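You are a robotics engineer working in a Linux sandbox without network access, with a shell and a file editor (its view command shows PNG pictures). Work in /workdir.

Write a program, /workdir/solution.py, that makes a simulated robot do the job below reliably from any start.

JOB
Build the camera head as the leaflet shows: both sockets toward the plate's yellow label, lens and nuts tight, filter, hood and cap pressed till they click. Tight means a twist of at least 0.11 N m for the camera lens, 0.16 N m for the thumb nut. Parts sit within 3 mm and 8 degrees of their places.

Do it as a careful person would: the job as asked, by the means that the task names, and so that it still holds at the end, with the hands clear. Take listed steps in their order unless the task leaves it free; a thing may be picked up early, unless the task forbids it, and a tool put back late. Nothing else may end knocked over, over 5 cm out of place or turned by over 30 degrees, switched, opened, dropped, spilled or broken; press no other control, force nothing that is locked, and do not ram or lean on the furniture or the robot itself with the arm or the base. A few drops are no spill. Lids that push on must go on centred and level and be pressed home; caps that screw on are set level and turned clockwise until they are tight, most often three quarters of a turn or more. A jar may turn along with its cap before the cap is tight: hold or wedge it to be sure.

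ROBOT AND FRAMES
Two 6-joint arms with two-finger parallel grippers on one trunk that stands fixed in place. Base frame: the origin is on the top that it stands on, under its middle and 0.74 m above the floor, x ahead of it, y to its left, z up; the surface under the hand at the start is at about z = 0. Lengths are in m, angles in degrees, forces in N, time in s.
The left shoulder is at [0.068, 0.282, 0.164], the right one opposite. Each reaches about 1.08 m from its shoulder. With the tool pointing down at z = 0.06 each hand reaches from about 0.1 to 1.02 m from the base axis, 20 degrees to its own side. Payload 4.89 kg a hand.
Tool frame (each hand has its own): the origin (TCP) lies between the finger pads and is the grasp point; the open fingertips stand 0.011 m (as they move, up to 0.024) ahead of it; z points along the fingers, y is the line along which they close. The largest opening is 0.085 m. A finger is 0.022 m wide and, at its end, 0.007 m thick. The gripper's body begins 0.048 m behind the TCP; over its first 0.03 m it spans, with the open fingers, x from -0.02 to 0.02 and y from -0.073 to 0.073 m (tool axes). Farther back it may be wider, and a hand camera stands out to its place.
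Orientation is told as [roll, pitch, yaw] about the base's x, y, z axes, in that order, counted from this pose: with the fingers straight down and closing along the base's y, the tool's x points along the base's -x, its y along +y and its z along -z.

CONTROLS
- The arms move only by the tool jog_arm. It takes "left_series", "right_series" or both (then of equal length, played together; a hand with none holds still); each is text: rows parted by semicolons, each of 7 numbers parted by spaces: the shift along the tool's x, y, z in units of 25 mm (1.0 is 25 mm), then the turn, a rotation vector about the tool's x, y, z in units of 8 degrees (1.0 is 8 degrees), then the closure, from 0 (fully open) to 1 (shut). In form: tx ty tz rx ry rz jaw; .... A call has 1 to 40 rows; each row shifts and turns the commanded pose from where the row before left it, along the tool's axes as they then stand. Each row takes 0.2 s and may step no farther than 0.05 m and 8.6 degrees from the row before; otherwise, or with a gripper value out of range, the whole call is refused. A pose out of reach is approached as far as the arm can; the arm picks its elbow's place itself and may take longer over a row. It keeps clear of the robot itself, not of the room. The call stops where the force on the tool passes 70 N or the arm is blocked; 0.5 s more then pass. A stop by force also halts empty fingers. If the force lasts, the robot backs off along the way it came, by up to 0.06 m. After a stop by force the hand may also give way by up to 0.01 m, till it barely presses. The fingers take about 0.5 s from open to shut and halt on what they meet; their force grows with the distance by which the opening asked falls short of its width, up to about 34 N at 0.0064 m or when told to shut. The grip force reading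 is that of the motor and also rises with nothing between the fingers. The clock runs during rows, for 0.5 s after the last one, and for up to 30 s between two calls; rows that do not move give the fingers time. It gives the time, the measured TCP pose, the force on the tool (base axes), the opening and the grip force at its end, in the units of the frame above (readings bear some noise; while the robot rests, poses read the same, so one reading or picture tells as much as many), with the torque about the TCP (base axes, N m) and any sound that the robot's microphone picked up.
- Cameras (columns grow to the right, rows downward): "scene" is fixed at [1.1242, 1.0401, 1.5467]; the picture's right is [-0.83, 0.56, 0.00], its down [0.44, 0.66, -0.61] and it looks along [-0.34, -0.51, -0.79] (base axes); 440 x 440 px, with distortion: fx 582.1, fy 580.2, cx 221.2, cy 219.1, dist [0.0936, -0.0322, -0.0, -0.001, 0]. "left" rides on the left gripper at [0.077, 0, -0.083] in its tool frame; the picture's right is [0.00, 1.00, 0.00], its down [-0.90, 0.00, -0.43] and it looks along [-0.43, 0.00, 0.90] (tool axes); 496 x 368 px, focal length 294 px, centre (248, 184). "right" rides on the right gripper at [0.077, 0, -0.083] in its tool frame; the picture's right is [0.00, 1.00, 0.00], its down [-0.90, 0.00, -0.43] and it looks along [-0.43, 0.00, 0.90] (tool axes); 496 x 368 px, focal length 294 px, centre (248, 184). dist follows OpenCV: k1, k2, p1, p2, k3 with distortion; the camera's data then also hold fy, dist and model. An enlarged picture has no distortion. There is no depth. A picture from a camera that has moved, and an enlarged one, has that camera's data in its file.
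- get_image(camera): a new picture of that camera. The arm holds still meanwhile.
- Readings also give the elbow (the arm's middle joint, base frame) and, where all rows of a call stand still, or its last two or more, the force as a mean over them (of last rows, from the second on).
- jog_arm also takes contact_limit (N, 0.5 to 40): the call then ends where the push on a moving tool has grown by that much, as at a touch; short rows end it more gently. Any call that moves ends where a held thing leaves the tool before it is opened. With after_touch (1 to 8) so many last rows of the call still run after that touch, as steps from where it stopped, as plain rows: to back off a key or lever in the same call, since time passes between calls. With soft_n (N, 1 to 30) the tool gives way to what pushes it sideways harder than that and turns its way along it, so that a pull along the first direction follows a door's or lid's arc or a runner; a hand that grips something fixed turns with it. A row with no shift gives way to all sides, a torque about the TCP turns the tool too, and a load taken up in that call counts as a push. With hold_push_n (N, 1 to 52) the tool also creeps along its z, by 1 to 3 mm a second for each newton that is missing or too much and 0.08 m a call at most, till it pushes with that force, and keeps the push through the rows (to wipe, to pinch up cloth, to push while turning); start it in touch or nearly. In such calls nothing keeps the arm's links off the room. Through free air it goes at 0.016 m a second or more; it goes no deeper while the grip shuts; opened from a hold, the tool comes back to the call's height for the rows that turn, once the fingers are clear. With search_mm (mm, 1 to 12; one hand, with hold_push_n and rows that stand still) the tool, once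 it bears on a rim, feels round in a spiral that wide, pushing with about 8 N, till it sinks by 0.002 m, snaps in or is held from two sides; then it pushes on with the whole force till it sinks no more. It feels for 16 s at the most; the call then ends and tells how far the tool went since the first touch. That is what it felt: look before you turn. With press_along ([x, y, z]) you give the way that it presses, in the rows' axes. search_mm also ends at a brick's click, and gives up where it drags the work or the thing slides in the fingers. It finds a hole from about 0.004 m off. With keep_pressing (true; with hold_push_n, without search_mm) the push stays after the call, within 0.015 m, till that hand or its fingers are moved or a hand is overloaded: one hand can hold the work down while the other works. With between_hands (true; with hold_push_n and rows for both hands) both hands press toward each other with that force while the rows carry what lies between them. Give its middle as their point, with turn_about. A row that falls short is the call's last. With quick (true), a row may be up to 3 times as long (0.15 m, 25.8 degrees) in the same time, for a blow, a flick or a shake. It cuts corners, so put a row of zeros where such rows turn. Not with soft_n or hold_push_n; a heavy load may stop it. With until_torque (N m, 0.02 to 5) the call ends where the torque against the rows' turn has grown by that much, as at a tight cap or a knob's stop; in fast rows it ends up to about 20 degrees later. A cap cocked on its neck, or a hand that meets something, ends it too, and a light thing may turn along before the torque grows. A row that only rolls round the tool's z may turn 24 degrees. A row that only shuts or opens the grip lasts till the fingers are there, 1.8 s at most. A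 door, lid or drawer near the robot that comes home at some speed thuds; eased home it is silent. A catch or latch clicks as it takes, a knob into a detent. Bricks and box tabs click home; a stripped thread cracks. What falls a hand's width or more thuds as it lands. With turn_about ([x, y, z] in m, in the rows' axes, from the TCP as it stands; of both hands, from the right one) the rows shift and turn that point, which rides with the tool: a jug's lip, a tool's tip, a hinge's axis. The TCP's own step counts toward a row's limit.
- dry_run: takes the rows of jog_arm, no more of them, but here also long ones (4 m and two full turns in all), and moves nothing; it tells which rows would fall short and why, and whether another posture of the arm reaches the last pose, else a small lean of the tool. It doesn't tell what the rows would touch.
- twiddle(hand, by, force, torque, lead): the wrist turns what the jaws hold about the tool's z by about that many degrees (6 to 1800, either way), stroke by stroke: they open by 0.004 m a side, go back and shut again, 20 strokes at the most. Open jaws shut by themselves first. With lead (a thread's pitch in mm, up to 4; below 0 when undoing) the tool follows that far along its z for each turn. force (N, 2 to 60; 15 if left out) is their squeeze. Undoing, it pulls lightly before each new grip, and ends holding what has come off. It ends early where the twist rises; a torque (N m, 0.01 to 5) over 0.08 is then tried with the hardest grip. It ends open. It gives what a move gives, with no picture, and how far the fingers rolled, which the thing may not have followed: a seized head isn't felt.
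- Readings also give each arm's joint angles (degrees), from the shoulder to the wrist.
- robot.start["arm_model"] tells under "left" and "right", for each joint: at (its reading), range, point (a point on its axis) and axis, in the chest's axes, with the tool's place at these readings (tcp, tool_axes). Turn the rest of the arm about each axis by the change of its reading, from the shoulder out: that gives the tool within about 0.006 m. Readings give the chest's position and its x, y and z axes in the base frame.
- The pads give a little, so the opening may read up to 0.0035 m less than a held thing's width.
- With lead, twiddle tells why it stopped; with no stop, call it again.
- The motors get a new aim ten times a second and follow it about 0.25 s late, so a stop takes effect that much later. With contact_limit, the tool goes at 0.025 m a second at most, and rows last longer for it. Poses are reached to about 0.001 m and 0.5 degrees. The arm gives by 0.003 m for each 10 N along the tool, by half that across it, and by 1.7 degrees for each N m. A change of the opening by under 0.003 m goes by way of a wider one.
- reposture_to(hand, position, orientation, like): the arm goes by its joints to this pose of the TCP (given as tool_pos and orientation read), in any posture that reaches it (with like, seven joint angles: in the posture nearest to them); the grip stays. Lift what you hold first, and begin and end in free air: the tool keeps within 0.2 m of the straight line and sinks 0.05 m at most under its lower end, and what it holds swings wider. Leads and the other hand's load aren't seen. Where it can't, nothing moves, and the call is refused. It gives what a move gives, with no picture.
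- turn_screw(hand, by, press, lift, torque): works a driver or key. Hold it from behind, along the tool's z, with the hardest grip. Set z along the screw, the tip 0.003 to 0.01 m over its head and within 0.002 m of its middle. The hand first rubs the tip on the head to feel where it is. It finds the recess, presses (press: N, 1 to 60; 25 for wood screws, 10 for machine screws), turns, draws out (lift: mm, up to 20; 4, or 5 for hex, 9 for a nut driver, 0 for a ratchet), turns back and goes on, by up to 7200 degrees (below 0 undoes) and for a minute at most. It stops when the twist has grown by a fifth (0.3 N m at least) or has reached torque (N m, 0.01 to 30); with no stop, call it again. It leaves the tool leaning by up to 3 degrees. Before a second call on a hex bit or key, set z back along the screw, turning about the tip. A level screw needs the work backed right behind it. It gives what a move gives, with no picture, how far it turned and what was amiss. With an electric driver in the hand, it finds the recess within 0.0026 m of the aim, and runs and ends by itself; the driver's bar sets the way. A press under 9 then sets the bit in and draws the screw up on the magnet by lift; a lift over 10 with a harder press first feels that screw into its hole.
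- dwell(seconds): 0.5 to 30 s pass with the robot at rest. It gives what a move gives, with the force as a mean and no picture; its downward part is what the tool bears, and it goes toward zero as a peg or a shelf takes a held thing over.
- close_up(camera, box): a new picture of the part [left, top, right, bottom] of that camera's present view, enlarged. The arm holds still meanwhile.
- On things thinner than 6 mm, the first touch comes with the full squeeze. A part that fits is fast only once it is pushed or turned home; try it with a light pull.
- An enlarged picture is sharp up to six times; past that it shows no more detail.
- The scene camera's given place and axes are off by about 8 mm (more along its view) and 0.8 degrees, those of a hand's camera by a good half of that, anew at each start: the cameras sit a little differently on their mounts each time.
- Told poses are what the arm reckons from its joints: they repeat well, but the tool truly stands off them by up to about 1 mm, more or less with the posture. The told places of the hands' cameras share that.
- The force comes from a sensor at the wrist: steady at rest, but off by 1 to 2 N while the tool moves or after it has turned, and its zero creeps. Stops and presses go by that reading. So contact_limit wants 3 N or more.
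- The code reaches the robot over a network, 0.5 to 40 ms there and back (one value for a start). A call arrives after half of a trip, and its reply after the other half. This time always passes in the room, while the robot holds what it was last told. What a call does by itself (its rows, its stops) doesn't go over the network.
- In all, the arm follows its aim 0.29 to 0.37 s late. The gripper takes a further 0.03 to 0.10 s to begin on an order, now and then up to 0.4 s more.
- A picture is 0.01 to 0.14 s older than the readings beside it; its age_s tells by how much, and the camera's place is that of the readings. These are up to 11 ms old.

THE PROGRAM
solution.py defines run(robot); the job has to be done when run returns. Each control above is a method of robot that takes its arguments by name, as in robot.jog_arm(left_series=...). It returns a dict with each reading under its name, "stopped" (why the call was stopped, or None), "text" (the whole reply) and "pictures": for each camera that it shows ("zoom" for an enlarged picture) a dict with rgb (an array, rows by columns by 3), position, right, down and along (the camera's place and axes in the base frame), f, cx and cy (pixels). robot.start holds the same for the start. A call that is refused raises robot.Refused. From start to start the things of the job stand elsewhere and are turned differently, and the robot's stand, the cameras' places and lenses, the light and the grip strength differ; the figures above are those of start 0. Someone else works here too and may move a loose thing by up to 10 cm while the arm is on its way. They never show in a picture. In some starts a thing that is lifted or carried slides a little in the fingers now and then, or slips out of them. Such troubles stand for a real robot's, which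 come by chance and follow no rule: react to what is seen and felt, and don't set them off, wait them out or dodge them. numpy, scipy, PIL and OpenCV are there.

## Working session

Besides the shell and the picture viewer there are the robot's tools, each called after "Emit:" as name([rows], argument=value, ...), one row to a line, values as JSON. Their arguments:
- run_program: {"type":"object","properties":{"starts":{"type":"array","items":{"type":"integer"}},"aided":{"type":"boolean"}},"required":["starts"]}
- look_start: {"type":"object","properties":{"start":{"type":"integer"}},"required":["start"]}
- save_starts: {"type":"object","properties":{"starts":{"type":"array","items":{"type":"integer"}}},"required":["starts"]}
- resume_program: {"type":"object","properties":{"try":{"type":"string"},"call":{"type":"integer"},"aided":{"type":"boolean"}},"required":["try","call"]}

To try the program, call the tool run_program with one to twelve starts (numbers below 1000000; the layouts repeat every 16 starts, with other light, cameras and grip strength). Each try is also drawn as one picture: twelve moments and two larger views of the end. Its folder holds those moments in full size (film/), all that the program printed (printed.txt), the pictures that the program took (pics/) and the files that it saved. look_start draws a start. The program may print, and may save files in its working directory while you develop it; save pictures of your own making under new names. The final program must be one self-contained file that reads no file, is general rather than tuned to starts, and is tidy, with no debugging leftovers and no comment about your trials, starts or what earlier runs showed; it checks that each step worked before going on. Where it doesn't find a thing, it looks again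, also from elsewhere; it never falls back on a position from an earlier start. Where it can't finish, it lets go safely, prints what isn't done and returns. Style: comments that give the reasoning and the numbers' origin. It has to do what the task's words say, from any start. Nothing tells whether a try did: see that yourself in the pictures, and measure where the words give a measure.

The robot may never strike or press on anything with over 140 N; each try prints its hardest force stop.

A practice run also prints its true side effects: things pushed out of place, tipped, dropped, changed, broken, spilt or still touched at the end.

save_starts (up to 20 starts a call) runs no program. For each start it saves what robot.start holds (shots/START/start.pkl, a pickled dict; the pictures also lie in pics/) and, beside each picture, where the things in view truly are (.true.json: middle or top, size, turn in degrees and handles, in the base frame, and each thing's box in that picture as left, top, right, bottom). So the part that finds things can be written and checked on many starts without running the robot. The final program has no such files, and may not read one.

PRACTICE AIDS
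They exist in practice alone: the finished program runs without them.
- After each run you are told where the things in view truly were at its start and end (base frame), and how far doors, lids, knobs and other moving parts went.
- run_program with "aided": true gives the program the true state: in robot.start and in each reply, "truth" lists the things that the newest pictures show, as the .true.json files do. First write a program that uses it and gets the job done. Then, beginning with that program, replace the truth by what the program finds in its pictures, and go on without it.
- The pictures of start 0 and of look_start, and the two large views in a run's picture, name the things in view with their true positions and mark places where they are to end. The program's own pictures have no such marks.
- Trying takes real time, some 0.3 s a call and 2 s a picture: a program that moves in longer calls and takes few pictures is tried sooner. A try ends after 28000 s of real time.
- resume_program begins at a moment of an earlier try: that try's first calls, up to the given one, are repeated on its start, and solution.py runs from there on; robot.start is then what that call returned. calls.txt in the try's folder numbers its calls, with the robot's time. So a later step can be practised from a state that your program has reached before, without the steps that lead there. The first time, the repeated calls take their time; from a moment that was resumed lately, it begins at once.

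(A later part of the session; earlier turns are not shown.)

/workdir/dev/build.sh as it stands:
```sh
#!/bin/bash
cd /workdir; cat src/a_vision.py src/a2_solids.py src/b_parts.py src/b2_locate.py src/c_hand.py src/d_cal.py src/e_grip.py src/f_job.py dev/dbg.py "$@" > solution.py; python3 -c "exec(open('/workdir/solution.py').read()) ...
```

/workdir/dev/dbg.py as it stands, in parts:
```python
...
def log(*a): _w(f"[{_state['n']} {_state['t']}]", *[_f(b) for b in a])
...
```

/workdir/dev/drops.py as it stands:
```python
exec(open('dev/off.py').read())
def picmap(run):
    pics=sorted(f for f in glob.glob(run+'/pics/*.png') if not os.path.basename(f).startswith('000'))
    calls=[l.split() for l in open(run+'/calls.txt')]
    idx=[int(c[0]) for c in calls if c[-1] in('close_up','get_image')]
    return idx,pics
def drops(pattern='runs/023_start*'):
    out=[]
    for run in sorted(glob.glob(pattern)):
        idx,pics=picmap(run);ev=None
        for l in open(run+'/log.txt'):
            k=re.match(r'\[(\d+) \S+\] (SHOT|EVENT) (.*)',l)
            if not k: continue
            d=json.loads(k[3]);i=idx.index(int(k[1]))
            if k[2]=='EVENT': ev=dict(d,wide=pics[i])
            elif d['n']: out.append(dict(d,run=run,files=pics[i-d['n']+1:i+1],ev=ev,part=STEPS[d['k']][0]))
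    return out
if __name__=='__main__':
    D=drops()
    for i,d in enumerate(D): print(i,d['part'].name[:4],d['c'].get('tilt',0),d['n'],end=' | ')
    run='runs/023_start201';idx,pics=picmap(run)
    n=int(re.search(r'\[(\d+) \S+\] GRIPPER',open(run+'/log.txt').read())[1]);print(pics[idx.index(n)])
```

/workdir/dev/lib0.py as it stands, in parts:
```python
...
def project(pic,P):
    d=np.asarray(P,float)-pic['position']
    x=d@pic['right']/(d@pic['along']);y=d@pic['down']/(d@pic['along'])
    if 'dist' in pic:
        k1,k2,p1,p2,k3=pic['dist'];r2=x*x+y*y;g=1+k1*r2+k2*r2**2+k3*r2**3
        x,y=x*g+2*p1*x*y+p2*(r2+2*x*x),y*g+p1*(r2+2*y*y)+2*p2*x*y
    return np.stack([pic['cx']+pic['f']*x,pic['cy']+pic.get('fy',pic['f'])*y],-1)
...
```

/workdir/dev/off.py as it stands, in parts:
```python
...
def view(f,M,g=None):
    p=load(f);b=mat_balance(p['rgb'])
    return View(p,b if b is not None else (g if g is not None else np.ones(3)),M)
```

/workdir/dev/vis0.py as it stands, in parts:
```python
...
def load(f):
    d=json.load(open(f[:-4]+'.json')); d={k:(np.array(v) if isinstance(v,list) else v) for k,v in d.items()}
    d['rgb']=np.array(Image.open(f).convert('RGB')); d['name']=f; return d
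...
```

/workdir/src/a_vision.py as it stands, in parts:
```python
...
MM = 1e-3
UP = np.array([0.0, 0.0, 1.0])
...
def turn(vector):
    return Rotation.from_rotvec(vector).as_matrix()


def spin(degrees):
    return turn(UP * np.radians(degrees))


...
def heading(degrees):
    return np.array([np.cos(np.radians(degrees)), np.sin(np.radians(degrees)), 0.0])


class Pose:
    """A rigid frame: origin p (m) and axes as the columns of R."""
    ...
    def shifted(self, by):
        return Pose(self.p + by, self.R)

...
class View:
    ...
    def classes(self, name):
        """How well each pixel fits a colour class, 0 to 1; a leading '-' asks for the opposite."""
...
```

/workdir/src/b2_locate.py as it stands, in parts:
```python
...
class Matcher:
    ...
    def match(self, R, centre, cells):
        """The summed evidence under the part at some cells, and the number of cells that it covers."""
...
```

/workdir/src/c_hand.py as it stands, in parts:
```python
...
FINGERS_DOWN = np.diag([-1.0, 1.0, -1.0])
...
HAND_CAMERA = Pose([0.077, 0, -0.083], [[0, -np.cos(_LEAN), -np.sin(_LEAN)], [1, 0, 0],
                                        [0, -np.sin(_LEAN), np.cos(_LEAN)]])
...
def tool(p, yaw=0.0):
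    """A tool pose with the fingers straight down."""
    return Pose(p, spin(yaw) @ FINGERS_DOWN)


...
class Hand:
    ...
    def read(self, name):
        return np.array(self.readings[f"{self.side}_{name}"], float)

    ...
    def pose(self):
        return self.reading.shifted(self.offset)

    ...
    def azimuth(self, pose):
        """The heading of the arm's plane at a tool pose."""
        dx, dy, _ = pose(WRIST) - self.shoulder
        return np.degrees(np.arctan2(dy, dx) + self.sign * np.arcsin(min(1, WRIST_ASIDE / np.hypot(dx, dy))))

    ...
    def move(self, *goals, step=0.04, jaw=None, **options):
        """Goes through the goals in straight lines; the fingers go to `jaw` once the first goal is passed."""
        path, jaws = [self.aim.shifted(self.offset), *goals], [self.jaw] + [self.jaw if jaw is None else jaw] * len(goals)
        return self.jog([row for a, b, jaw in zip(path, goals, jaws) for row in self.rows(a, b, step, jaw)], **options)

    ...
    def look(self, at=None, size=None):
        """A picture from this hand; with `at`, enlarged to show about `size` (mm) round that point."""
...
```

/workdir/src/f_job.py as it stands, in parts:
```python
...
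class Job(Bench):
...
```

View /workdir/dev/m.png

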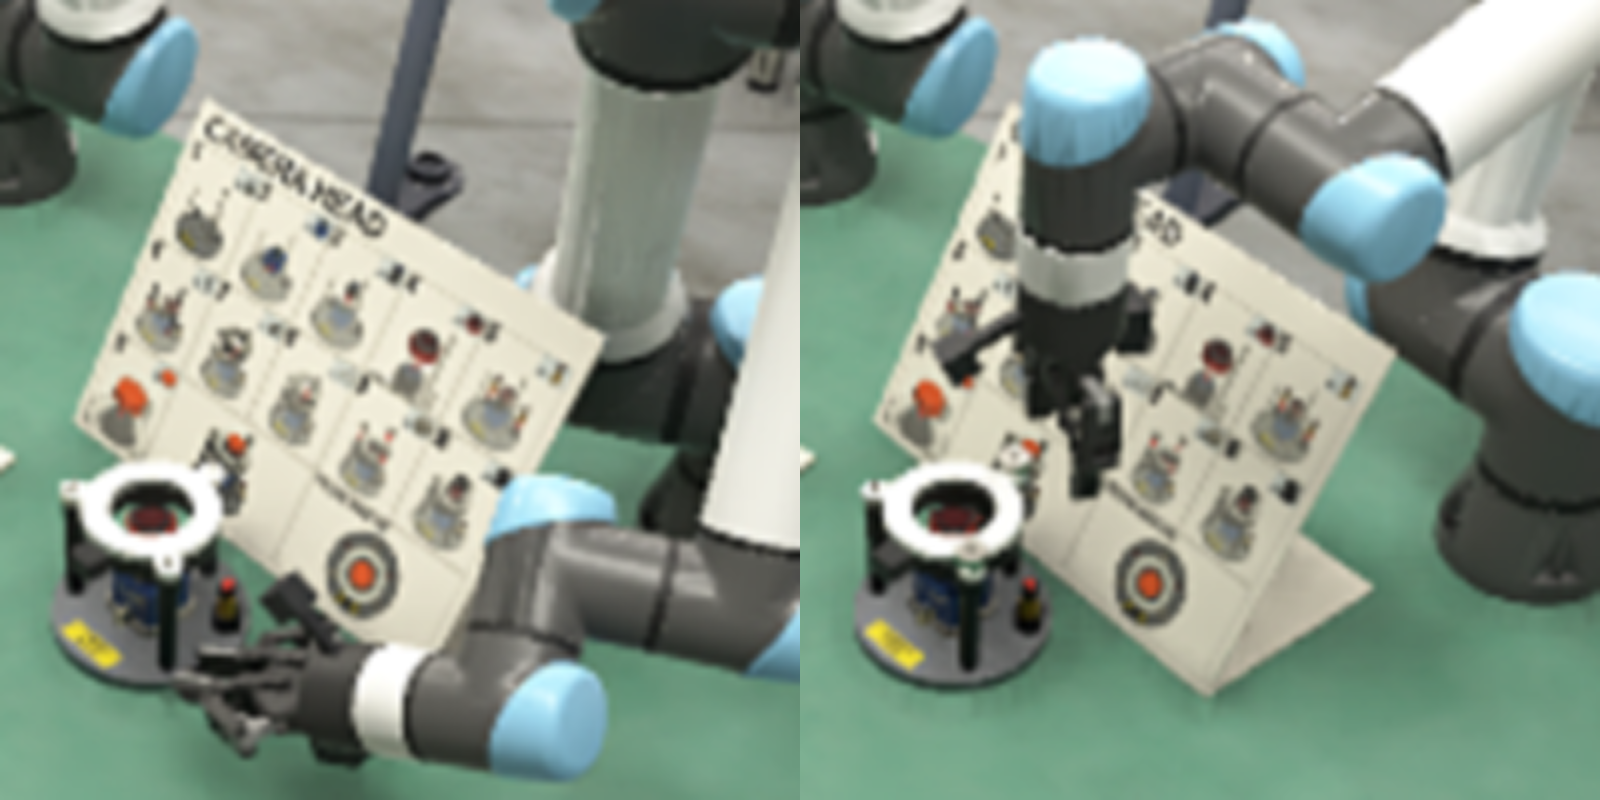

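```bash
cd /workdir && export OMP_NUM_THREADS=1 OPENBLAS_NUM_THREADS=1; python3 - <<'E'
import cv2,numpy as np,glob
ims=[]
for run in ['022_start105','022_start106','022_start103','022_start109','025_start301','026_start308','026_start311','026_start310','026_start307']:
    f=sorted(glob.glob(f'/workdir/runs/{run}/film/*'))
    a=cv2.imread(f[0])[:,120:520];b=cv2.imread(f[-1])[:,120:520]
    g=lambda x:cv2.cvtColor(x,cv2.COLOR_BGR2GRAY)
    im=np.dstack([g(b),g(b),g(a)])
    im=cv2.resize(im[20:290,80:400],None,fx=1.65,fy=1.65,interpolation=cv2.INTER_CUBIC);cv2.putText(im,run,(5,20),0,.6,(0,255,255),2);ims.append(im)
cv2.imwrite('/workdir/dev/m.png',np.vstack([np.hstack(ims[k:k+3]) for k in (0,3,6)]))
E
```

```text
(no output)
```

View /workdir/dev/m.png

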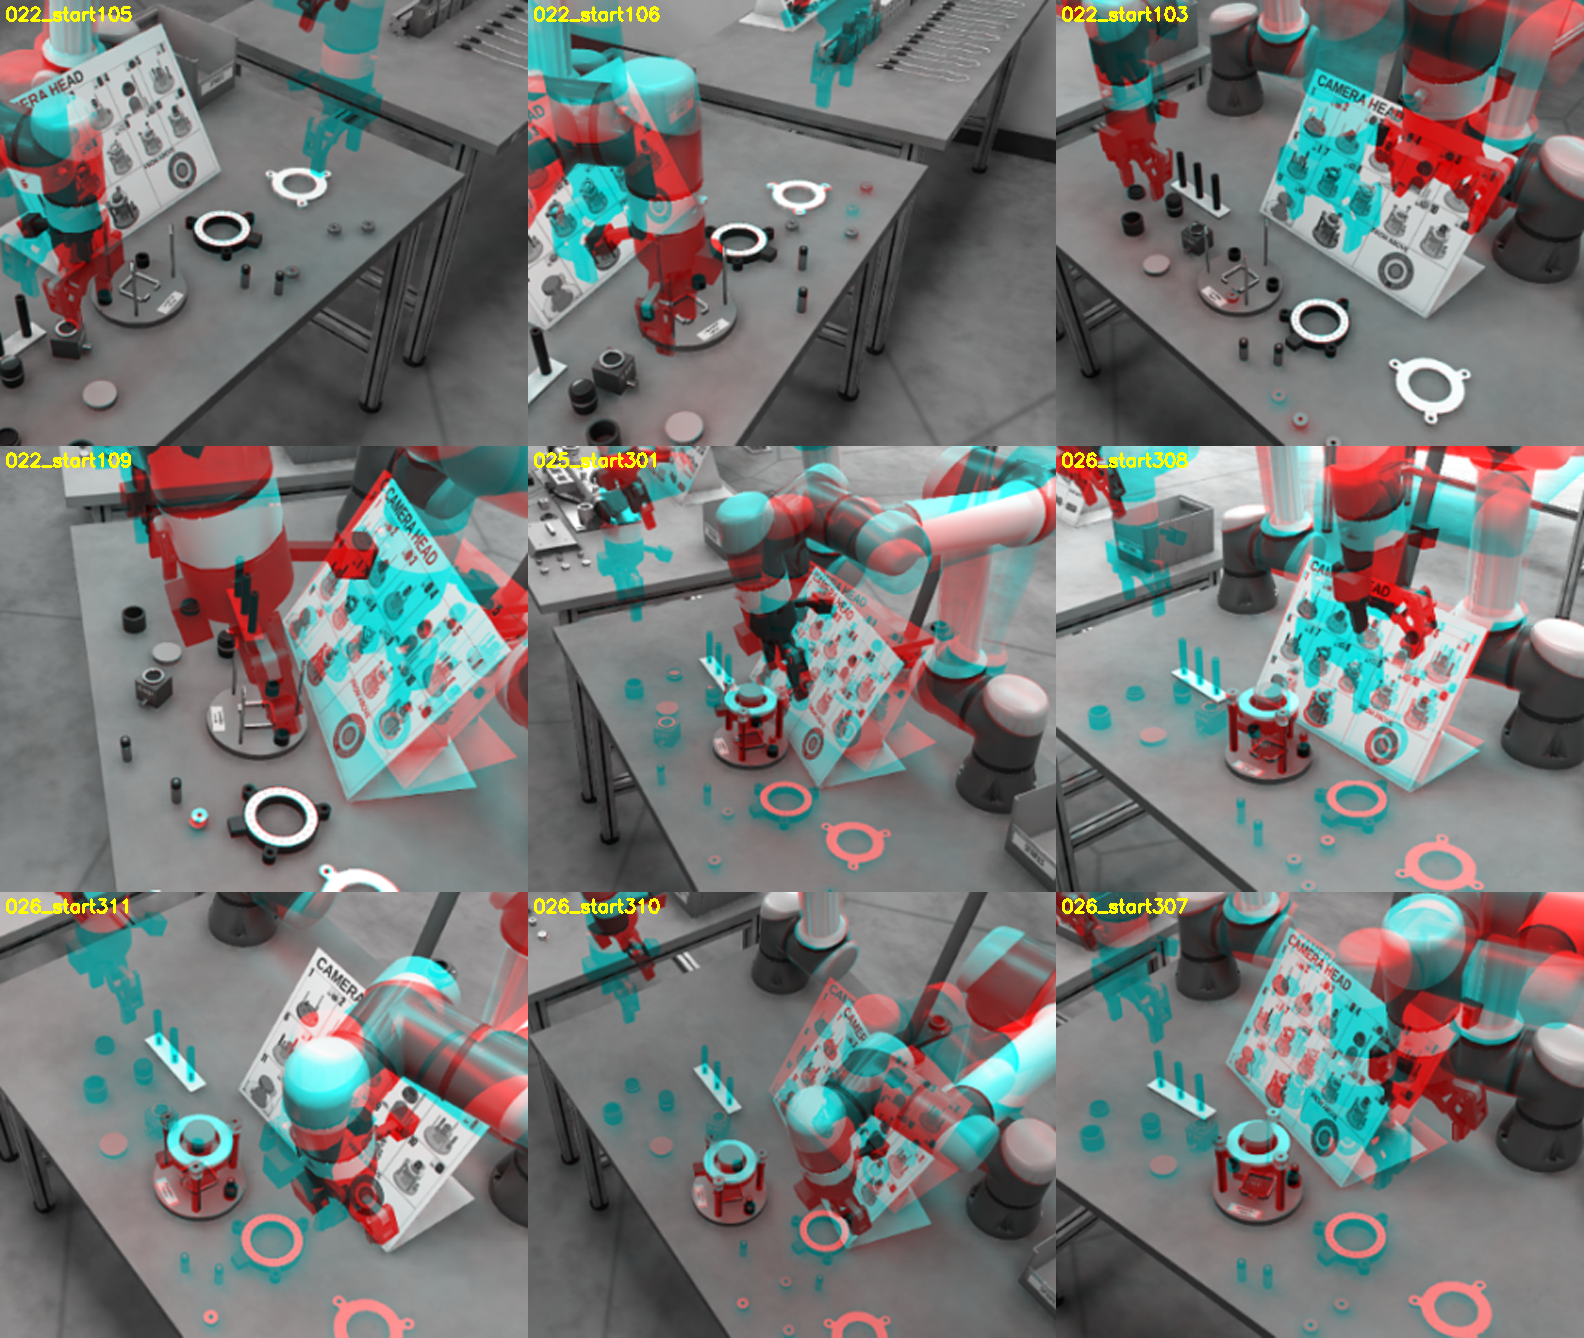

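```bash
cd /workdir && export OMP_NUM_THREADS=1 OPENBLAS_NUM_THREADS=1; cat > dev/t21.py <<'E'
src=open('dev/t4.py').read().split("from multiprocessing")[0]
exec(src)
b=Job(NS(start=st))
def poses(run):
    for l in open(run+'/log.txt'):
        m=re.match(r' +\((\d+) (\S+)\) (\w) \w+.*? p=(\[.*?\]) o=(\[.*?\])',l)
        if m: yield int(m[1]),float(m[2]),b.left if m[3]=='l' else b.right,Pose(np.array(eval(m[4]))*MM,Rotation.from_euler('xyz',eval(m[5]),degrees=True).as_matrix()@FINGERS_DOWN)
if __name__=='__main__':
  for run in ['022_start109','022_start105','022_start106','026_start308','026_start311','025_start301']:
    P=[(round(h.azimuth(p)),n,t,(p.p/MM).round().tolist()) for n,t,h,p in poses('runs/'+run) if h is b.left]
    print(run,sorted(P)[::-1][:3])
  # leaflet from scene picture
  from lib0 import project
  pic=json.load(open('runs/026_start306/pics/000_scene.json'));pic={k:np.array(v) if isinstance(v,list) else v for k,v in pic.items()}
  px=lambda u,v:(np.array([u/4+160,v/4+40]))*1.1
  a,c,y0,y1=pickle.load(open('dev/leaf.pkl','rb'))['runs/026_start306']
  n=np.array([1,-a,0])/np.hypot(1,a);F0,F1=np.array([a*y0+c,y0,0]),np.array([a*y1+c,y1,0])
  print(project(pic,F0),px(73,422),project(pic,F1),px(412,697))
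  off=px(73,422)-project(pic,F0)
  r=least_squares(lambda x:np.r_[project(pic,F0-x[0]*n+x[1]*UP)+off-px(205,99),project(pic,F1-x[0]*n+x[1]*UP)+off-px(606,337)],[.15,.26]);print(r.x,r.fun,np.hypot(*r.x),np.degrees(np.arctan2(*r.x)))
E
python3 dev/t21.py; ls runs/022_start109/film; cat runs/022_start109/printed.txt | head
```

```text
022_start109 [(33, 191, 350.0, [494.0, 542.0, 200.0]), (33, 190, 347.5, [494.0, 540.0, 26.0]), (33, 189, 346.4, [494.0, 540.0, 26.0])]
022_start105 [(25, 159, 273.6, [467.0, 463.0, 201.0]), (25, 158, 271.1, [466.0, 462.0, 25.0]), (25, 157, 270.0, [466.0, 462.0, 26.0])]
022_start106 [(28, 185, 316.9, [670.0, 593.0, 170.0]), (26, 187, 320.6, [620.0, 543.0, 170.0]), (25, 161, 274.7, [554.0, 503.0, 170.0])]
026_start308 [(36, 377, 792.4, [433.0, 524.0, 205.0]), (26, 387, 811.0, [482.0, 475.0, 27.0]), (26, 386, 809.8, [482.0, 475.0, 27.0])]
026_start311 [(24, 274, 542.2, [426.0, 436.0, 26.0]), (24, 273, 541.0, [426.0, 436.0, 26.0]), (24, 272, 539.3, [426.0, 436.0, 45.0])]
025_start301 [(67, 81, 141.5, [318.0, 685.0, 212.0]), (56, 93, 181.1, [379.0, 650.0, 44.0]), (56, 92, 179.3, [379.0, 650.0, 44.0])]
[204.32991777 168.19527395] [196.075 160.05 ] [304.59261996 236.16817241] [289.3   235.675]
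[0.15144289 0.25078846] [-1.76779929  2.62348568  1.62493289 -2.20686959] 0.2929672355674295 31.126393789361742
00_0s.png
01_26s.png
02_46s.png
03_73s.png
04_94s.png
05_120s.png
06_145s.png
07_184s.png
08_223s.png
09_280s.png
10_338s.png
11_399s.png
```

```bash
cd /workdir && export OMP_NUM_THREADS=1 OPENBLAS_NUM_THREADS=1; python3 - <<'E'
import cv2,numpy as np,glob
ims=[]
for f in sorted(glob.glob('/workdir/runs/022_start109/film/*')):
    im=cv2.imread(f)[:,120:520].copy();cv2.putText(im,f.split('/')[-1],(5,20),0,.6,(0,255,255),2);ims.append(im)
cv2.imwrite('/workdir/dev/m.png',np.vstack([np.hstack(ims[k:k+4]) for k in (0,4,8)]))
E
python3 - <<'E'
exec(open('dev/t21.py').read().split("if __name__")[0])
last=None
for n,t,h,p in poses('runs/022_start109'):
    if h is b.left and h.azimuth(p)>17 and (last is None or np.linalg.norm(p.p-last)>.02): print(n,t,(p.p/MM).round(),round(h.azimuth(p)));last=p.p
E
```

```text
148 262.4 [435. 445.  85.] 24
150 263.8 [435. 445.  45.] 25
158 282.5 [439. 445. 200.] 25
181 328.0 [494. 539.  87.] 33
183 329.1 [495. 540.  50.] 33
184 331.1 [495. 540.  27.] 33
191 350.0 [494. 542. 200.] 33
```

View /workdir/dev/m.png

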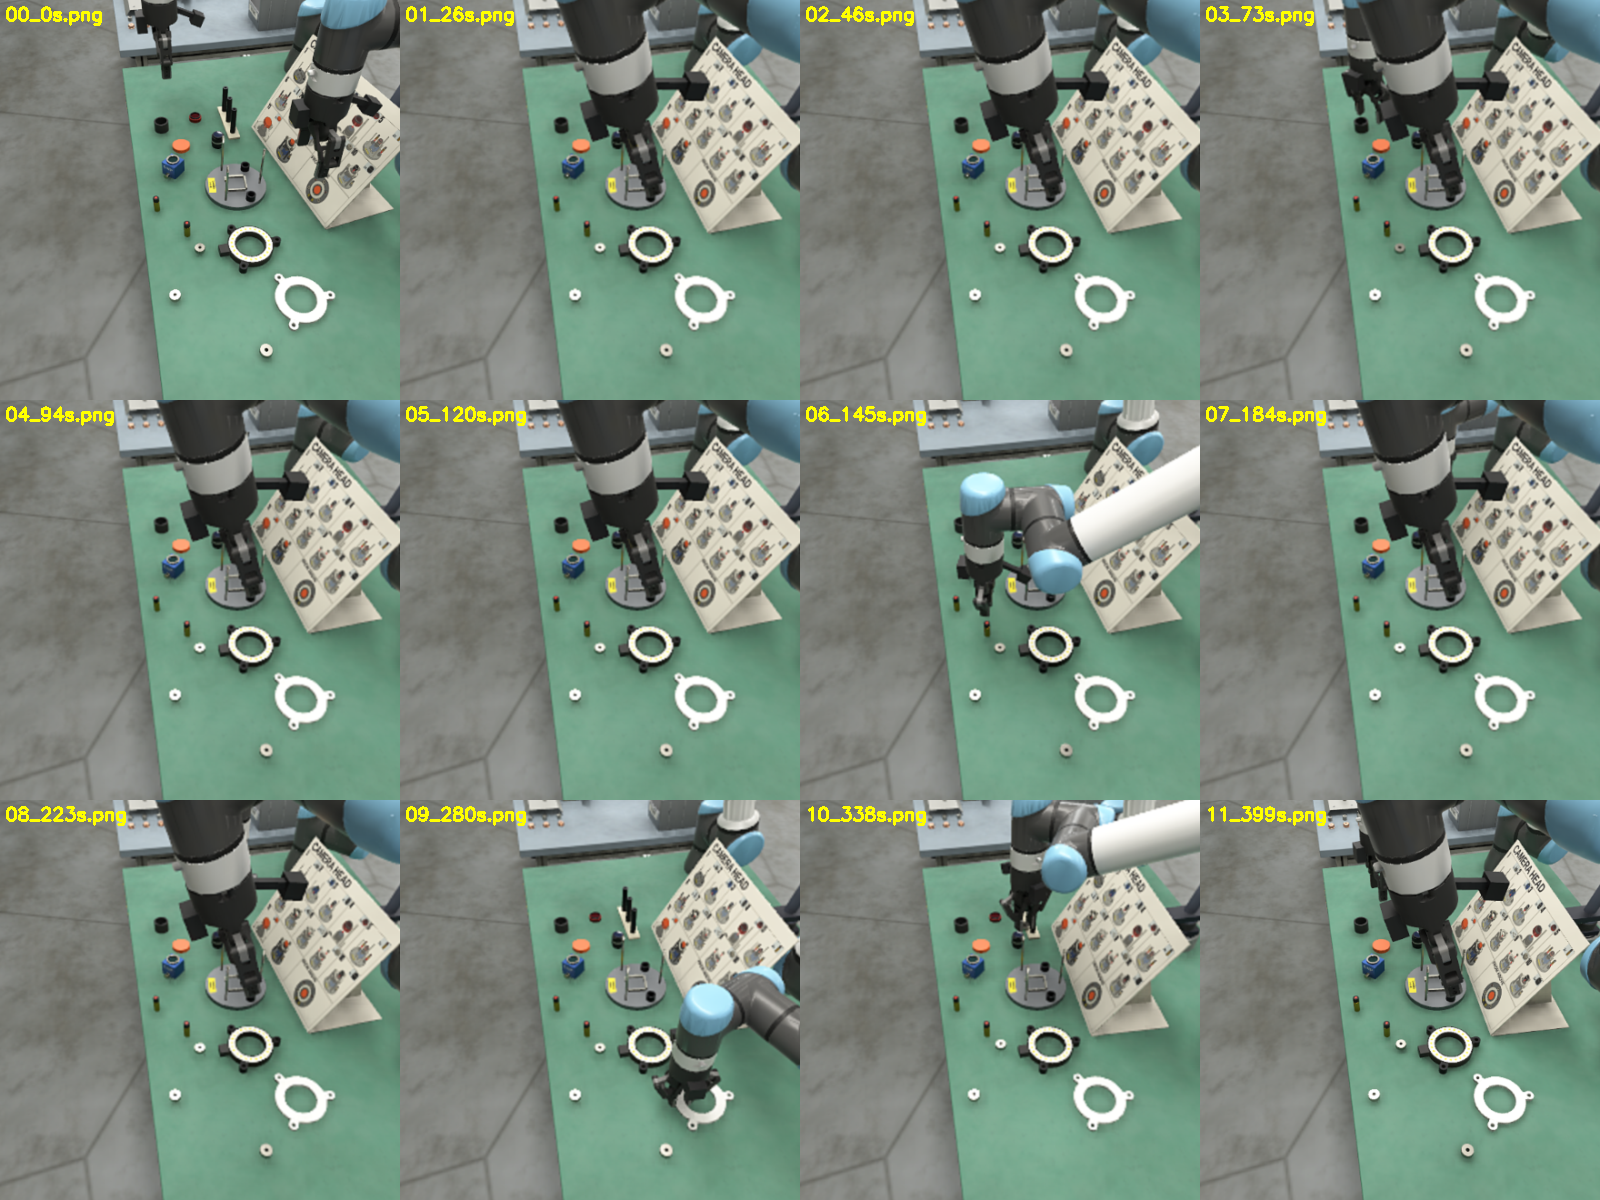

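```bash
cd /workdir && export OMP_NUM_THREADS=1 OPENBLAS_NUM_THREADS=1; python3 - <<'E'
exec(open('dev/t21.py').read().split("if __name__")[0])
for i in range(16):
    s=pickle.load(open(f'shots/{i}/start.pkl','rb'))
    T=json.load(open(f'shots/{i}/pics/000_scene.true.json'))['things']
    az=lambda t:round(b.left.azimuth(tool(t['centre'])))
    print(i,s['left_joint angles'][:2],s['right_joint angles'][:2],s['left_tool_pos'],s['arm_model']['left']['point'][0],{k:[az(t) for t in T if t['name']==n] for k,n in (('ring','ring light'),('diff','diffuser ring'),('nuts','thumb nut'))})
E
cat > dev/x12.py <<'E'

def run(robot):
    job=Job(robot);R,L=job.right,job.left
    Rt=turn([0,np.radians(50),0])@FINGERS_DOWN
    eye=Pose(np.array([.52,.02,.50])-Rt@HAND_CAMERA.p,Rt)
    R.move(R.pose.shifted(UP*(eye.p[2]-R.pose.p[2])),eye,step=.03)
    R.look()
    for az in (0,4,8,12,16,20,25,30,35):
        p=L.shoulder*[1,1,0]+.5*heading(az)-.134*heading(az+90)+.3*UP
        L.move(tool(p),step=.02);log("az",az,L.azimuth(L.pose),L.read("joint angles"))
        R.look()
    Rs=spin(90)@turn([0,np.radians(75),0])@FINGERS_DOWN
    robot.get_image(camera="scene")
E
dev/build.sh dev/x12.py
```

```text
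0 [-3.1, -10.6] [18.8, 10.6] [0.469, 0.3077, 0.2448] [0.06, 0.42, 0.0] {'ring': [2], 'diff': [38], 'nuts': [6, 23, 15]}
1 [4.5, -5.2] [13.1, 4.3] [0.5017, 0.2511, 0.3483] [0.06, 0.42, 0.0] {'ring': [5], 'diff': [30], 'nuts': [-6, 4, 12]}
2 [-4.2, 1.1] [22.1, 13.4] [0.5569, 0.3226, 0.2548] [0.06, 0.42, 0.0] {'ring': [5], 'diff': [38], 'nuts': [8, 13, 28]}
3 [-16.4, 5.4] [17.3, 8.9] [0.6042, 0.4407, 0.2866] [0.06, 0.42, 0.0] {'ring': [3], 'diff': [31], 'nuts': [7, 9, 24]}
4 [-4.2, -13.2] [20.1, 11.2] [0.4638, 0.3152, 0.3274] [0.06, 0.42, 0.0] {'ring': [5], 'diff': [31], 'nuts': [8, 12, 7]}
5 [-4.1, 7.9] [12.9, 17.8] [0.6157, 0.3256, 0.2956] [0.06, 0.42, 0.0] {'ring': [-3], 'diff': [39], 'nuts': [3, 22, 11]}
6 [2.5, -21.4] [17.8, 9.5] [0.3896, 0.2713, 0.3471] [0.06, 0.42, 0.0] {'ring': [-1], 'diff': [29], 'nuts': [5, 15, 6]}
7 [-13.0, -6.7] [12.9, 14.5] [0.5129, 0.3871, 0.263] [0.06, 0.42, 0.0] {'ring': [-4], 'diff': [26], 'nuts': [2, 13, 23]}
8 [5.1, -4.2] [15.8, 6.4] [0.505, 0.2458, 0.2996] [0.06, 0.42, 0.0] {'ring': [0], 'diff': [33], 'nuts': [18, 5, 12]}
9 [2.8, 5.0] [18.7, 10.3] [0.573, 0.2608, 0.2632] [0.06, 0.42, 0.0] {'ring': [0], 'diff': [30], 'nuts': [0, 15, 18]}
10 [-14.3, 0.7] [24.8, 2.6] [0.5696, 0.4113, 0.2812] [0.06, 0.42, 0.0] {'ring': [2], 'diff': [28], 'nuts': [13, 14, 22]}
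11 [-1.4, 11.6] [18.5, 10.7] [0.6282, 0.2999, 0.2408] [0.06, 0.42, 0.0] {'ring': [4], 'diff': [26], 'nuts': [1, 1, 13]}
12 [-5.4, -6.1] [13.2, 3.8] [0.5065, 0.327, 0.2531] [0.06, 0.42, 0.0] {'ring': [-2], 'diff': [27], 'nuts': [9, 15, 12]}
13 [-4.1, -27.9] [20.5, 11.8] [0.3617, 0.3074, 0.2869] [0.06, 0.42, 0.0] {'ring': [2], 'diff': [30], 'nuts': [0, 11, 33]}
14 [-0.2, -7.8] [14.2, 6.5] [0.4822, 0.2879, 0.2439] [0.06, 0.42, 0.0] {'ring': [5], 'diff': [36], 'nuts': [14, 4, 7]}
15 [-10.1, -12.8] [15.6, 6.2] [0.4753, 0.3577, 0.3235] [0.06, 0.42, 0.0] {'ring': [2], 'diff': [34], 'nuts': [6, 20, 19]}
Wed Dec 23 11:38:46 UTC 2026
```

Emit:
run_program(starts=[13,14,1,6])

```text
start 13: the program ran to its end; ended at 15 s after 21 calls; force stops 0; side effects: none; picture: runs/027_start13/film.png
truly, at the start (base frame, m): head plate middle [0.446, 0.104, 0.065], turned 83.0 degrees; inspection camera middle [0.602, 0.018, 0.024], turned 134.0 degrees; line laser middle [0.658, 0.142, 0.023], turned 94.0 degrees; line laser middle [0.597, 0.235, 0.023], turned 111.0 degrees; spacer tube middle [0.4, -0.225, 0.05], turned 90.0 degrees; spacer tube middle [0.4, -0.17, 0.05], turned 90.0 degrees; spacer tube middle [0.4, -0.115, 0.05], turned 90.0 degrees; ring light middle [0.461, 0.3, 0.009], turned 90.0 degrees; diffuser ring middle [0.383, 0.449, 0.005], turned 87.0 degrees; camera lens middle [0.456, -0.069, 0.023], turned 122.0 degrees; lens filter middle [0.497, -0.209, 0.008], turned 128.0 degrees; lens hood middle [0.605, -0.178, 0.016], turned 115.0 degrees; lens cap middle [0.561, -0.084, 0.006], turned 72.0 degrees; thumb nut middle [0.576, 0.286, 0.007], turned 118.0 degrees; thumb nut middle [0.649, 0.394, 0.007], turned 83.0 degrees; thumb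 nut middle [0.497, 0.541, 0.007], turned 80.0 degrees
truly, at the end (base frame, m): head plate middle [0.446, 0.104, 0.065], turned 83.0 degrees; inspection camera middle [0.602, 0.018, 0.024], turned 134.0 degrees; line laser middle [0.658, 0.142, 0.023], turned 94.0 degrees; line laser middle [0.597, 0.235, 0.023], turned 111.0 degrees; spacer tube middle [0.4, -0.225, 0.05], turned 90.0 degrees; spacer tube middle [0.4, -0.17, 0.05], turned 90.0 degrees; spacer tube middle [0.4, -0.115, 0.05], turned 90.0 degrees; ring light middle [0.461, 0.3, 0.009], turned 90.0 degrees; diffuser ring middle [0.383, 0.449, 0.005], turned 87.0 degrees; camera lens middle [0.456, -0.069, 0.023], turned 122.0 degrees; lens filter middle [0.497, -0.209, 0.008], turned 128.0 degrees; lens hood middle [0.605, -0.178, 0.016], turned 115.0 degrees; lens cap middle [0.561, -0.084, 0.006], turned 72.0 degrees; thumb nut middle [0.576, 0.286, 0.007], turned 118.0 degrees; thumb nut middle [0.649, 0.394, 0.007], turned 83.0 degrees; thumb nut middle [0.497, 0.541, 0.007], turned 80.0 degrees

start 14: the program ran to its end; ended at 14 s after 21 calls; force stops 0; side effects: none; picture: runs/027_start14/film.png
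truly, at the start (base frame, m): head plate middle [0.512, 0.097, 0.065], turned 81.0 degrees; inspection camera middle [0.484, -0.042, 0.024], turned 99.0 degrees; line laser middle [0.57, 0.227, 0.023], turned 114.0 degrees; line laser middle [0.516, 0.238, 0.023], turned 60.0 degrees; spacer tube middle [0.4, -0.225, 0.05], turned 90.0 degrees; spacer tube middle [0.4, -0.17, 0.05], turned 90.0 degrees; spacer tube middle [0.4, -0.115, 0.05], turned 90.0 degrees; ring light middle [0.413, 0.318, 0.009], turned 91.0 degrees; diffuser ring middle [0.41, 0.508, 0.005], turned 108.0 degrees; camera lens middle [0.493, -0.128, 0.023], turned 101.0 degrees; lens filter middle [0.477, -0.227, 0.008], turned 91.0 degrees; lens hood middle [0.632, -0.233, 0.016], turned 115.0 degrees; lens cap middle [0.604, -0.127, 0.006], turned 71.0 degrees; thumb nut middle [0.539, 0.4, 0.007], turned 60.0 degrees; thumb nut middle [0.65, 0.322, 0.007], turned 93.0 degrees; thumb nut middle [0.587, 0.35, 0.007], turned 91.0 degrees
truly, at the end (base frame, m): head plate middle [0.512, 0.097, 0.065], turned 81.0 degrees; inspection camera middle [0.484, -0.042, 0.024], turned 99.0 degrees; line laser middle [0.57, 0.227, 0.023], turned 114.0 degrees; line laser middle [0.516, 0.238, 0.023], turned 60.0 degrees; spacer tube middle [0.4, -0.225, 0.05], turned 90.0 degrees; spacer tube middle [0.4, -0.17, 0.05], turned 90.0 degrees; spacer tube middle [0.4, -0.115, 0.05], turned 90.0 degrees; ring light middle [0.413, 0.318, 0.009], turned 91.0 degrees; diffuser ring middle [0.41, 0.508, 0.005], turned 108.0 degrees; camera lens middle [0.493, -0.128, 0.023], turned 101.0 degrees; lens filter middle [0.477, -0.227, 0.008], turned 91.0 degrees; lens hood middle [0.632, -0.233, 0.016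], turned 115.0 degrees; lens cap middle [0.604, -0.127, 0.006], turned 71.0 degrees; thumb nut middle [0.539, 0.4, 0.007], turned 60.0 degrees; thumb nut middle [0.65, 0.322, 0.007], turned 93.0 degrees; thumb nut middle [0.587, 0.35, 0.007], turned 91.0 degrees

start 1: the program ran to its end; ended at 14 s after 21 calls; force stops 0; side effects: none; picture: runs/027_start1/film.png
truly, at the start (base frame, m): head plate middle [0.504, 0.11, 0.065], turned 92.0 degrees; inspection camera middle [0.594, -0.012, 0.024], turned 90.0 degrees; line laser middle [0.635, 0.127, 0.023], turned 55.0 degrees; line laser middle [0.584, 0.285, 0.023], turned 95.0 degrees; spacer tube middle [0.4, -0.225, 0.05], turned 90.0 degrees; spacer tube middle [0.4, -0.17, 0.05], turned 90.0 degrees; spacer tube middle [0.4, -0.115, 0.05], turned 90.0 degrees; ring light middle [0.423, 0.318, 0.009], turned 92.0 degrees; diffuser ring middle [0.447, 0.487, 0.005], turned 86.0 degrees; camera lens middle [0.522, -0.061, 0.023], turned 65.0 degrees; lens filter middle [0.536, -0.218, 0.008], turned 81.0 degrees; lens hood middle [0.66, -0.086, 0.016], turned 87.0 degrees; lens cap middle [0.54, -0.132, 0.006], turned 91.0 degrees; thumb nut middle [0.539, 0.234, 0.007], turned 69.0 degrees; thumb nut middle [0.621, 0.326, 0.007], turned 60.0 degrees; thumb nut middle [0.62, 0.4, 0.007], turned 91.0 degrees
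truly, at the end (base frame, m): head plate middle [0.504, 0.11, 0.065], turned 92.0 degrees; inspection camera middle [0.594, -0.012, 0.024], turned 90.0 degrees; line laser middle [0.635, 0.127, 0.023], turned 55.0 degrees; line laser middle [0.584, 0.285, 0.023], turned 95.0 degrees; spacer tube middle [0.4, -0.225, 0.05], turned 90.0 degrees; spacer tube middle [0.4, -0.17, 0.05], turned 90.0 degrees; spacer tube middle [0.4, -0.115, 0.05], turned 90.0 degrees; ring light middle [0.423, 0.318, 0.009], turned 92.0 degrees; diffuser ring middle [0.447, 0.487, 0.005], turned 86.0 degrees; camera lens middle [0.522, -0.061, 0.023], turned 65.0 degrees; lens filter middle [0.536, -0.218, 0.008], turned 81.0 degrees; lens hood middle [0.66, -0.086, 0.016], turned 87.0 degrees; lens cap middle [0.54, -0.132, 0.006], turned 91.0 degrees; thumb nut middle [0.539, 0.234, 0.007], turned 69.0 degrees; thumb nut middle [0.621, 0.326, 0.007], turned 60.0 degrees; thumb nut middle [0.62, 0.4, 0.007], turned 91.0 degrees

start 6: the program ran to its end; ended at 15 s after 21 calls; force stops 0; side effects: camera head leaflet is still touched; picture: runs/027_start6/film.png
truly, at the start (base frame, m): head plate middle [0.53, 0.095, 0.065], turned 72.0 degrees; inspection camera middle [0.463, -0.064, 0.024], turned 130.0 degrees; line laser middle [0.582, 0.233, 0.023], turned 87.0 degrees; line laser middle [0.496, 0.375, 0.023], turned 123.0 degrees; spacer tube middle [0.4, -0.225, 0.05], turned 90.0 degrees; spacer tube middle [0.4, -0.17, 0.05], turned 90.0 degrees; spacer tube middle [0.4, -0.115, 0.05], turned 90.0 degrees; ring light middle [0.417, 0.279, 0.009], turned 92.0 degrees; diffuser ring middle [0.482, 0.504, 0.005], turned 92.0 degrees; camera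 lens middle [0.525, -0.184, 0.023], turned 76.0 degrees; lens filter middle [0.563, -0.277, 0.008], turned 54.0 degrees; lens hood middle [0.643, -0.219, 0.016], turned 72.0 degrees; lens cap middle [0.593, -0.087, 0.006], turned 98.0 degrees; thumb nut middle [0.645, 0.332, 0.007], turned 83.0 degrees; thumb nut middle [0.6, 0.425, 0.007], turned 117.0 degrees; thumb nut middle [0.547, 0.335, 0.007], turned 106.0 degrees
truly, at the end (base frame, m): head plate middle [0.53, 0.095, 0.065], turned 72.0 degrees; inspection camera middle [0.463, -0.064, 0.024], turned 130.0 degrees; line laser middle [0.582, 0.233, 0.023], turned 87.0 degrees; line laser middle [0.496, 0.375, 0.023], turned 123.0 degrees; spacer tube middle [0.4, -0.225, 0.05], turned 90.0 degrees; spacer tube middle [0.4, -0.17, 0.05], turned 90.0 degrees; spacer tube middle [0.4, -0.115, 0.05], turned 90.0 degrees; ring light middle [0.417, 0.279, 0.009], turned 92.0 degrees; diffuser ring middle [0.482, 0.504, 0.005], turned 92.0 degrees; camera lens middle [0.525, -0.184, 0.023], turned 76.0 degrees; lens filter middle [0.563, -0.277, 0.008], turned 54.0 degrees; lens hood middle [0.643, -0.219, 0.016], turned 72.0 degrees; lens cap middle [0.593, -0.087, 0.006], turned 98.0 degrees; thumb nut middle [0.645, 0.332, 0.007], turned 83.0 degrees; thumb nut middle [0.6, 0.425, 0.007], turned 117.0 degrees; thumb nut middle [0.547, 0.335, 0.007], turned 106.0 degrees
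```

```bash
cd /workdir && export OMP_NUM_THREADS=1 OPENBLAS_NUM_THREADS=1; python3 - <<'E'
import cv2,numpy as np,glob
rows=[]
for s in (13,6):
    f=sorted(glob.glob(f'/workdir/runs/027_start{s}/pics/*right.png'))
    f=[x for x in f if '000' not in x.split('/')[-1]]
    rows.append(np.hstack([cv2.imread(f[k]) for k in (0,5,-1)]))
cv2.imwrite('/workdir/dev/m.png',np.vstack(rows))
print(f)
E
grep az runs/027_start6/log.txt
```

```text
['/workdir/runs/027_start6/pics/002_right.png', '/workdir/runs/027_start6/pics/005_right.png', '/workdir/runs/027_start6/pics/007_right.png', '/workdir/runs/027_start6/pics/009_right.png', '/workdir/runs/027_start6/pics/011_right.png', '/workdir/runs/027_start6/pics/013_right.png', '/workdir/runs/027_start6/pics/016_right.png', '/workdir/runs/027_start6/pics/018_right.png', '/workdir/runs/027_start6/pics/020_right.png', '/workdir/runs/027_start6/pics/022_right.png']
[3 5.5] az 0 -0.06 [0.1, 1.5, 0.0, 95.3, 96.7, 90.0, 0.1]
[5 6.6] az 4 4.07 [-4.0, 1.4, 0.0, 95.4, 96.8, 89.9, -4.0]
[7 7.7] az 8 8.00 [-8.0, 1.5, 0.0, 95.4, 96.8, 89.9, -8.0]
[9 8.7] az 12 12.03 [-12.0, 1.4, 0.0, 95.5, 96.8, 89.9, -12.0]
[11 9.8] az 16 16.03 [-16.0, 1.4, 0.0, 95.4, 96.8, 89.9, -16.0]
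[13 10.9] az 20 20.01 [-20.0, 1.5, 0.0, 95.4, 96.8, 89.9, -20.0]
[15 12.2] az 25 25.04 [-25.0, 1.4, 0.0, 95.4, 96.8, 89.9, -25.0]
[17 13.4] az 30 30.06 [-30.1, 1.4, 0.0, 95.4, 96.8, 89.9, -30.1]
[19 14.7] az 35 35.08 [-35.1, 1.4, 0.0, 95.5, 96.8, 89.9, -35.1]
```

View /workdir/dev/m.png

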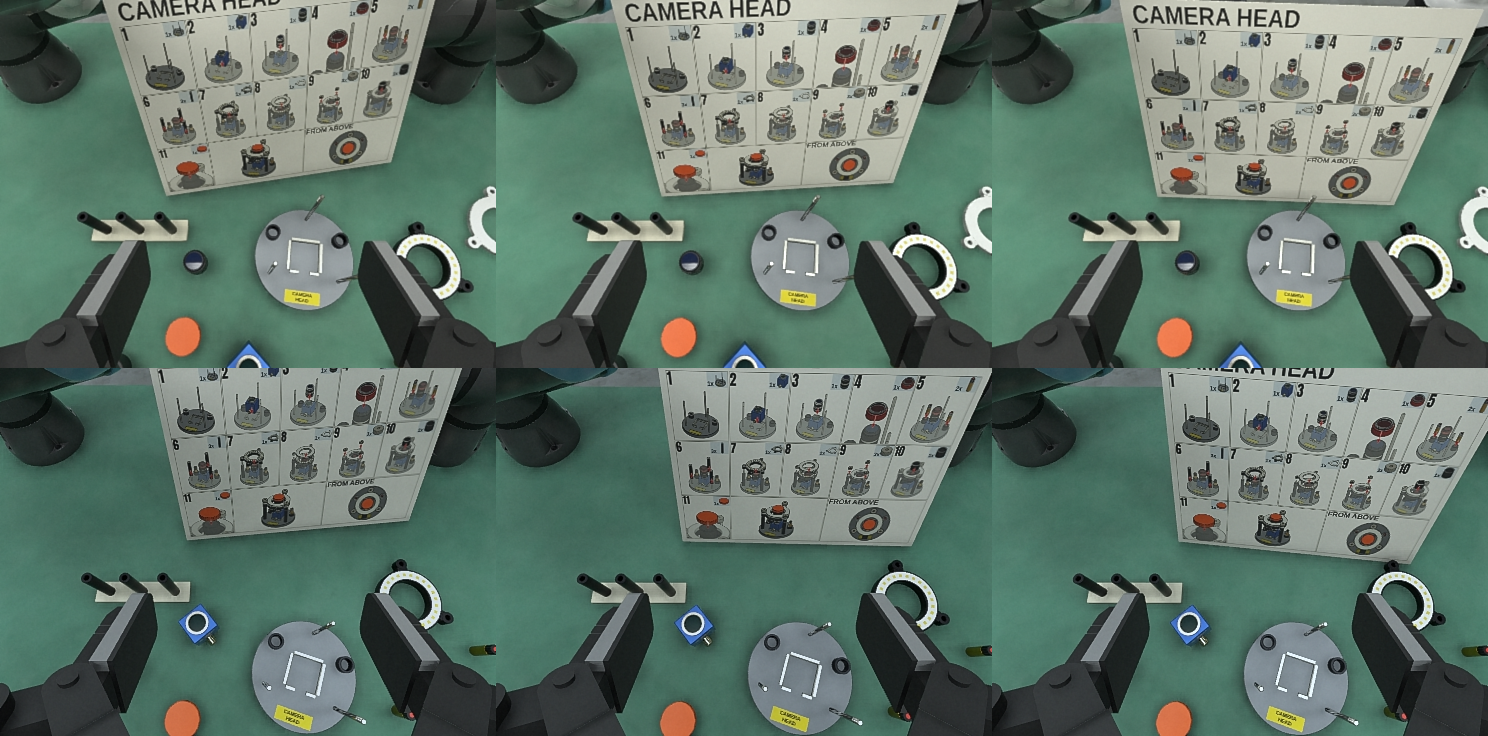

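```bash
cd /workdir && export OMP_NUM_THREADS=1 OPENBLAS_NUM_THREADS=1; cat > dev/t22.py <<'E'
exec(open('dev/off.py').read())
def corners(f):
    v=view(f,Pose())
    m=((v.classes('mat')<.5)&(v.image.mean(2)>95)).astype(np.uint8)
    m=cv2.morphologyEx(m,cv2.MORPH_OPEN,np.ones((3,3)))
    n,lab,s,_=cv2.connectedComponentsWithStats(m);k=lab[60:140,200:330];k=np.bincount(k[k>0]).argmax()
    m=cv2.morphologyEx((lab==k).astype(np.uint8),cv2.MORPH_CLOSE,np.ones((25,25)));m=cv2.morphologyEx(m,cv2.MORPH_OPEN,np.ones((15,15)))
    vv,uu=np.nonzero(m);out=[]
    for sgn in(-1,1):
        i=(vv+.7*sgn*uu).argmax();d=v.camera.R@np.r_[(np.array([uu[i],vv[i]])-v.centre)/v.f,1]
        out.append((v.camera.p-d*v.camera.p[2]/d[2])[:2]/MM)
    return np.array(out)
for s in (13,14,1,6):
    F=[x for x in sorted(glob.glob(f'runs/027_start{s}/pics/*right.png')) if not os.path.basename(x).startswith('000')]
    C=[corners(f) for f in F]
    print(s,C[0].round().tolist(),'left x by az',dict(zip(('s',0,4,8,12,16,20,25,30,35),[round(c[1,0]) for c in C])),'right end',C[-1][0].round(),'left y',C[-1][1,1].round())
E
python3 dev/t22.py
```

```text
13 [[337.0, -135.0], [276.0, 280.0]] left x by az {'s': 276, 0: 277, 4: 285, 8: 297, 12: 307, 16: 317, 20: 327, 25: 338, 30: 350, 35: 359} right end [ 342. -133.] left y 287.0
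14 [[311.0, -159.0], [257.0, 274.0]] left x by az {'s': 257, 0: 259, 4: 263, 8: 275, 12: 288, 16: 298, 20: 308, 25: 320, 30: 330, 35: 337} right end [ 314. -160.] left y 274.0
1 [[303.0, -189.0], [308.0, 235.0]] left x by az {'s': 308, 0: 309, 4: 308, 8: 309, 12: 308, 16: 308, 20: 308, 25: 316, 30: 326, 35: 332} right end [ 303. -190.] left y 234.0
6 [[292.0, -101.0], [254.0, 320.0]] left x by az {'s': 254, 0: 264, 4: 274, 8: 285, 12: 295, 16: 305, 20: 315, 25: 327, 30: 336, 35: 336} right end [297. -99.] left y 324.0
```

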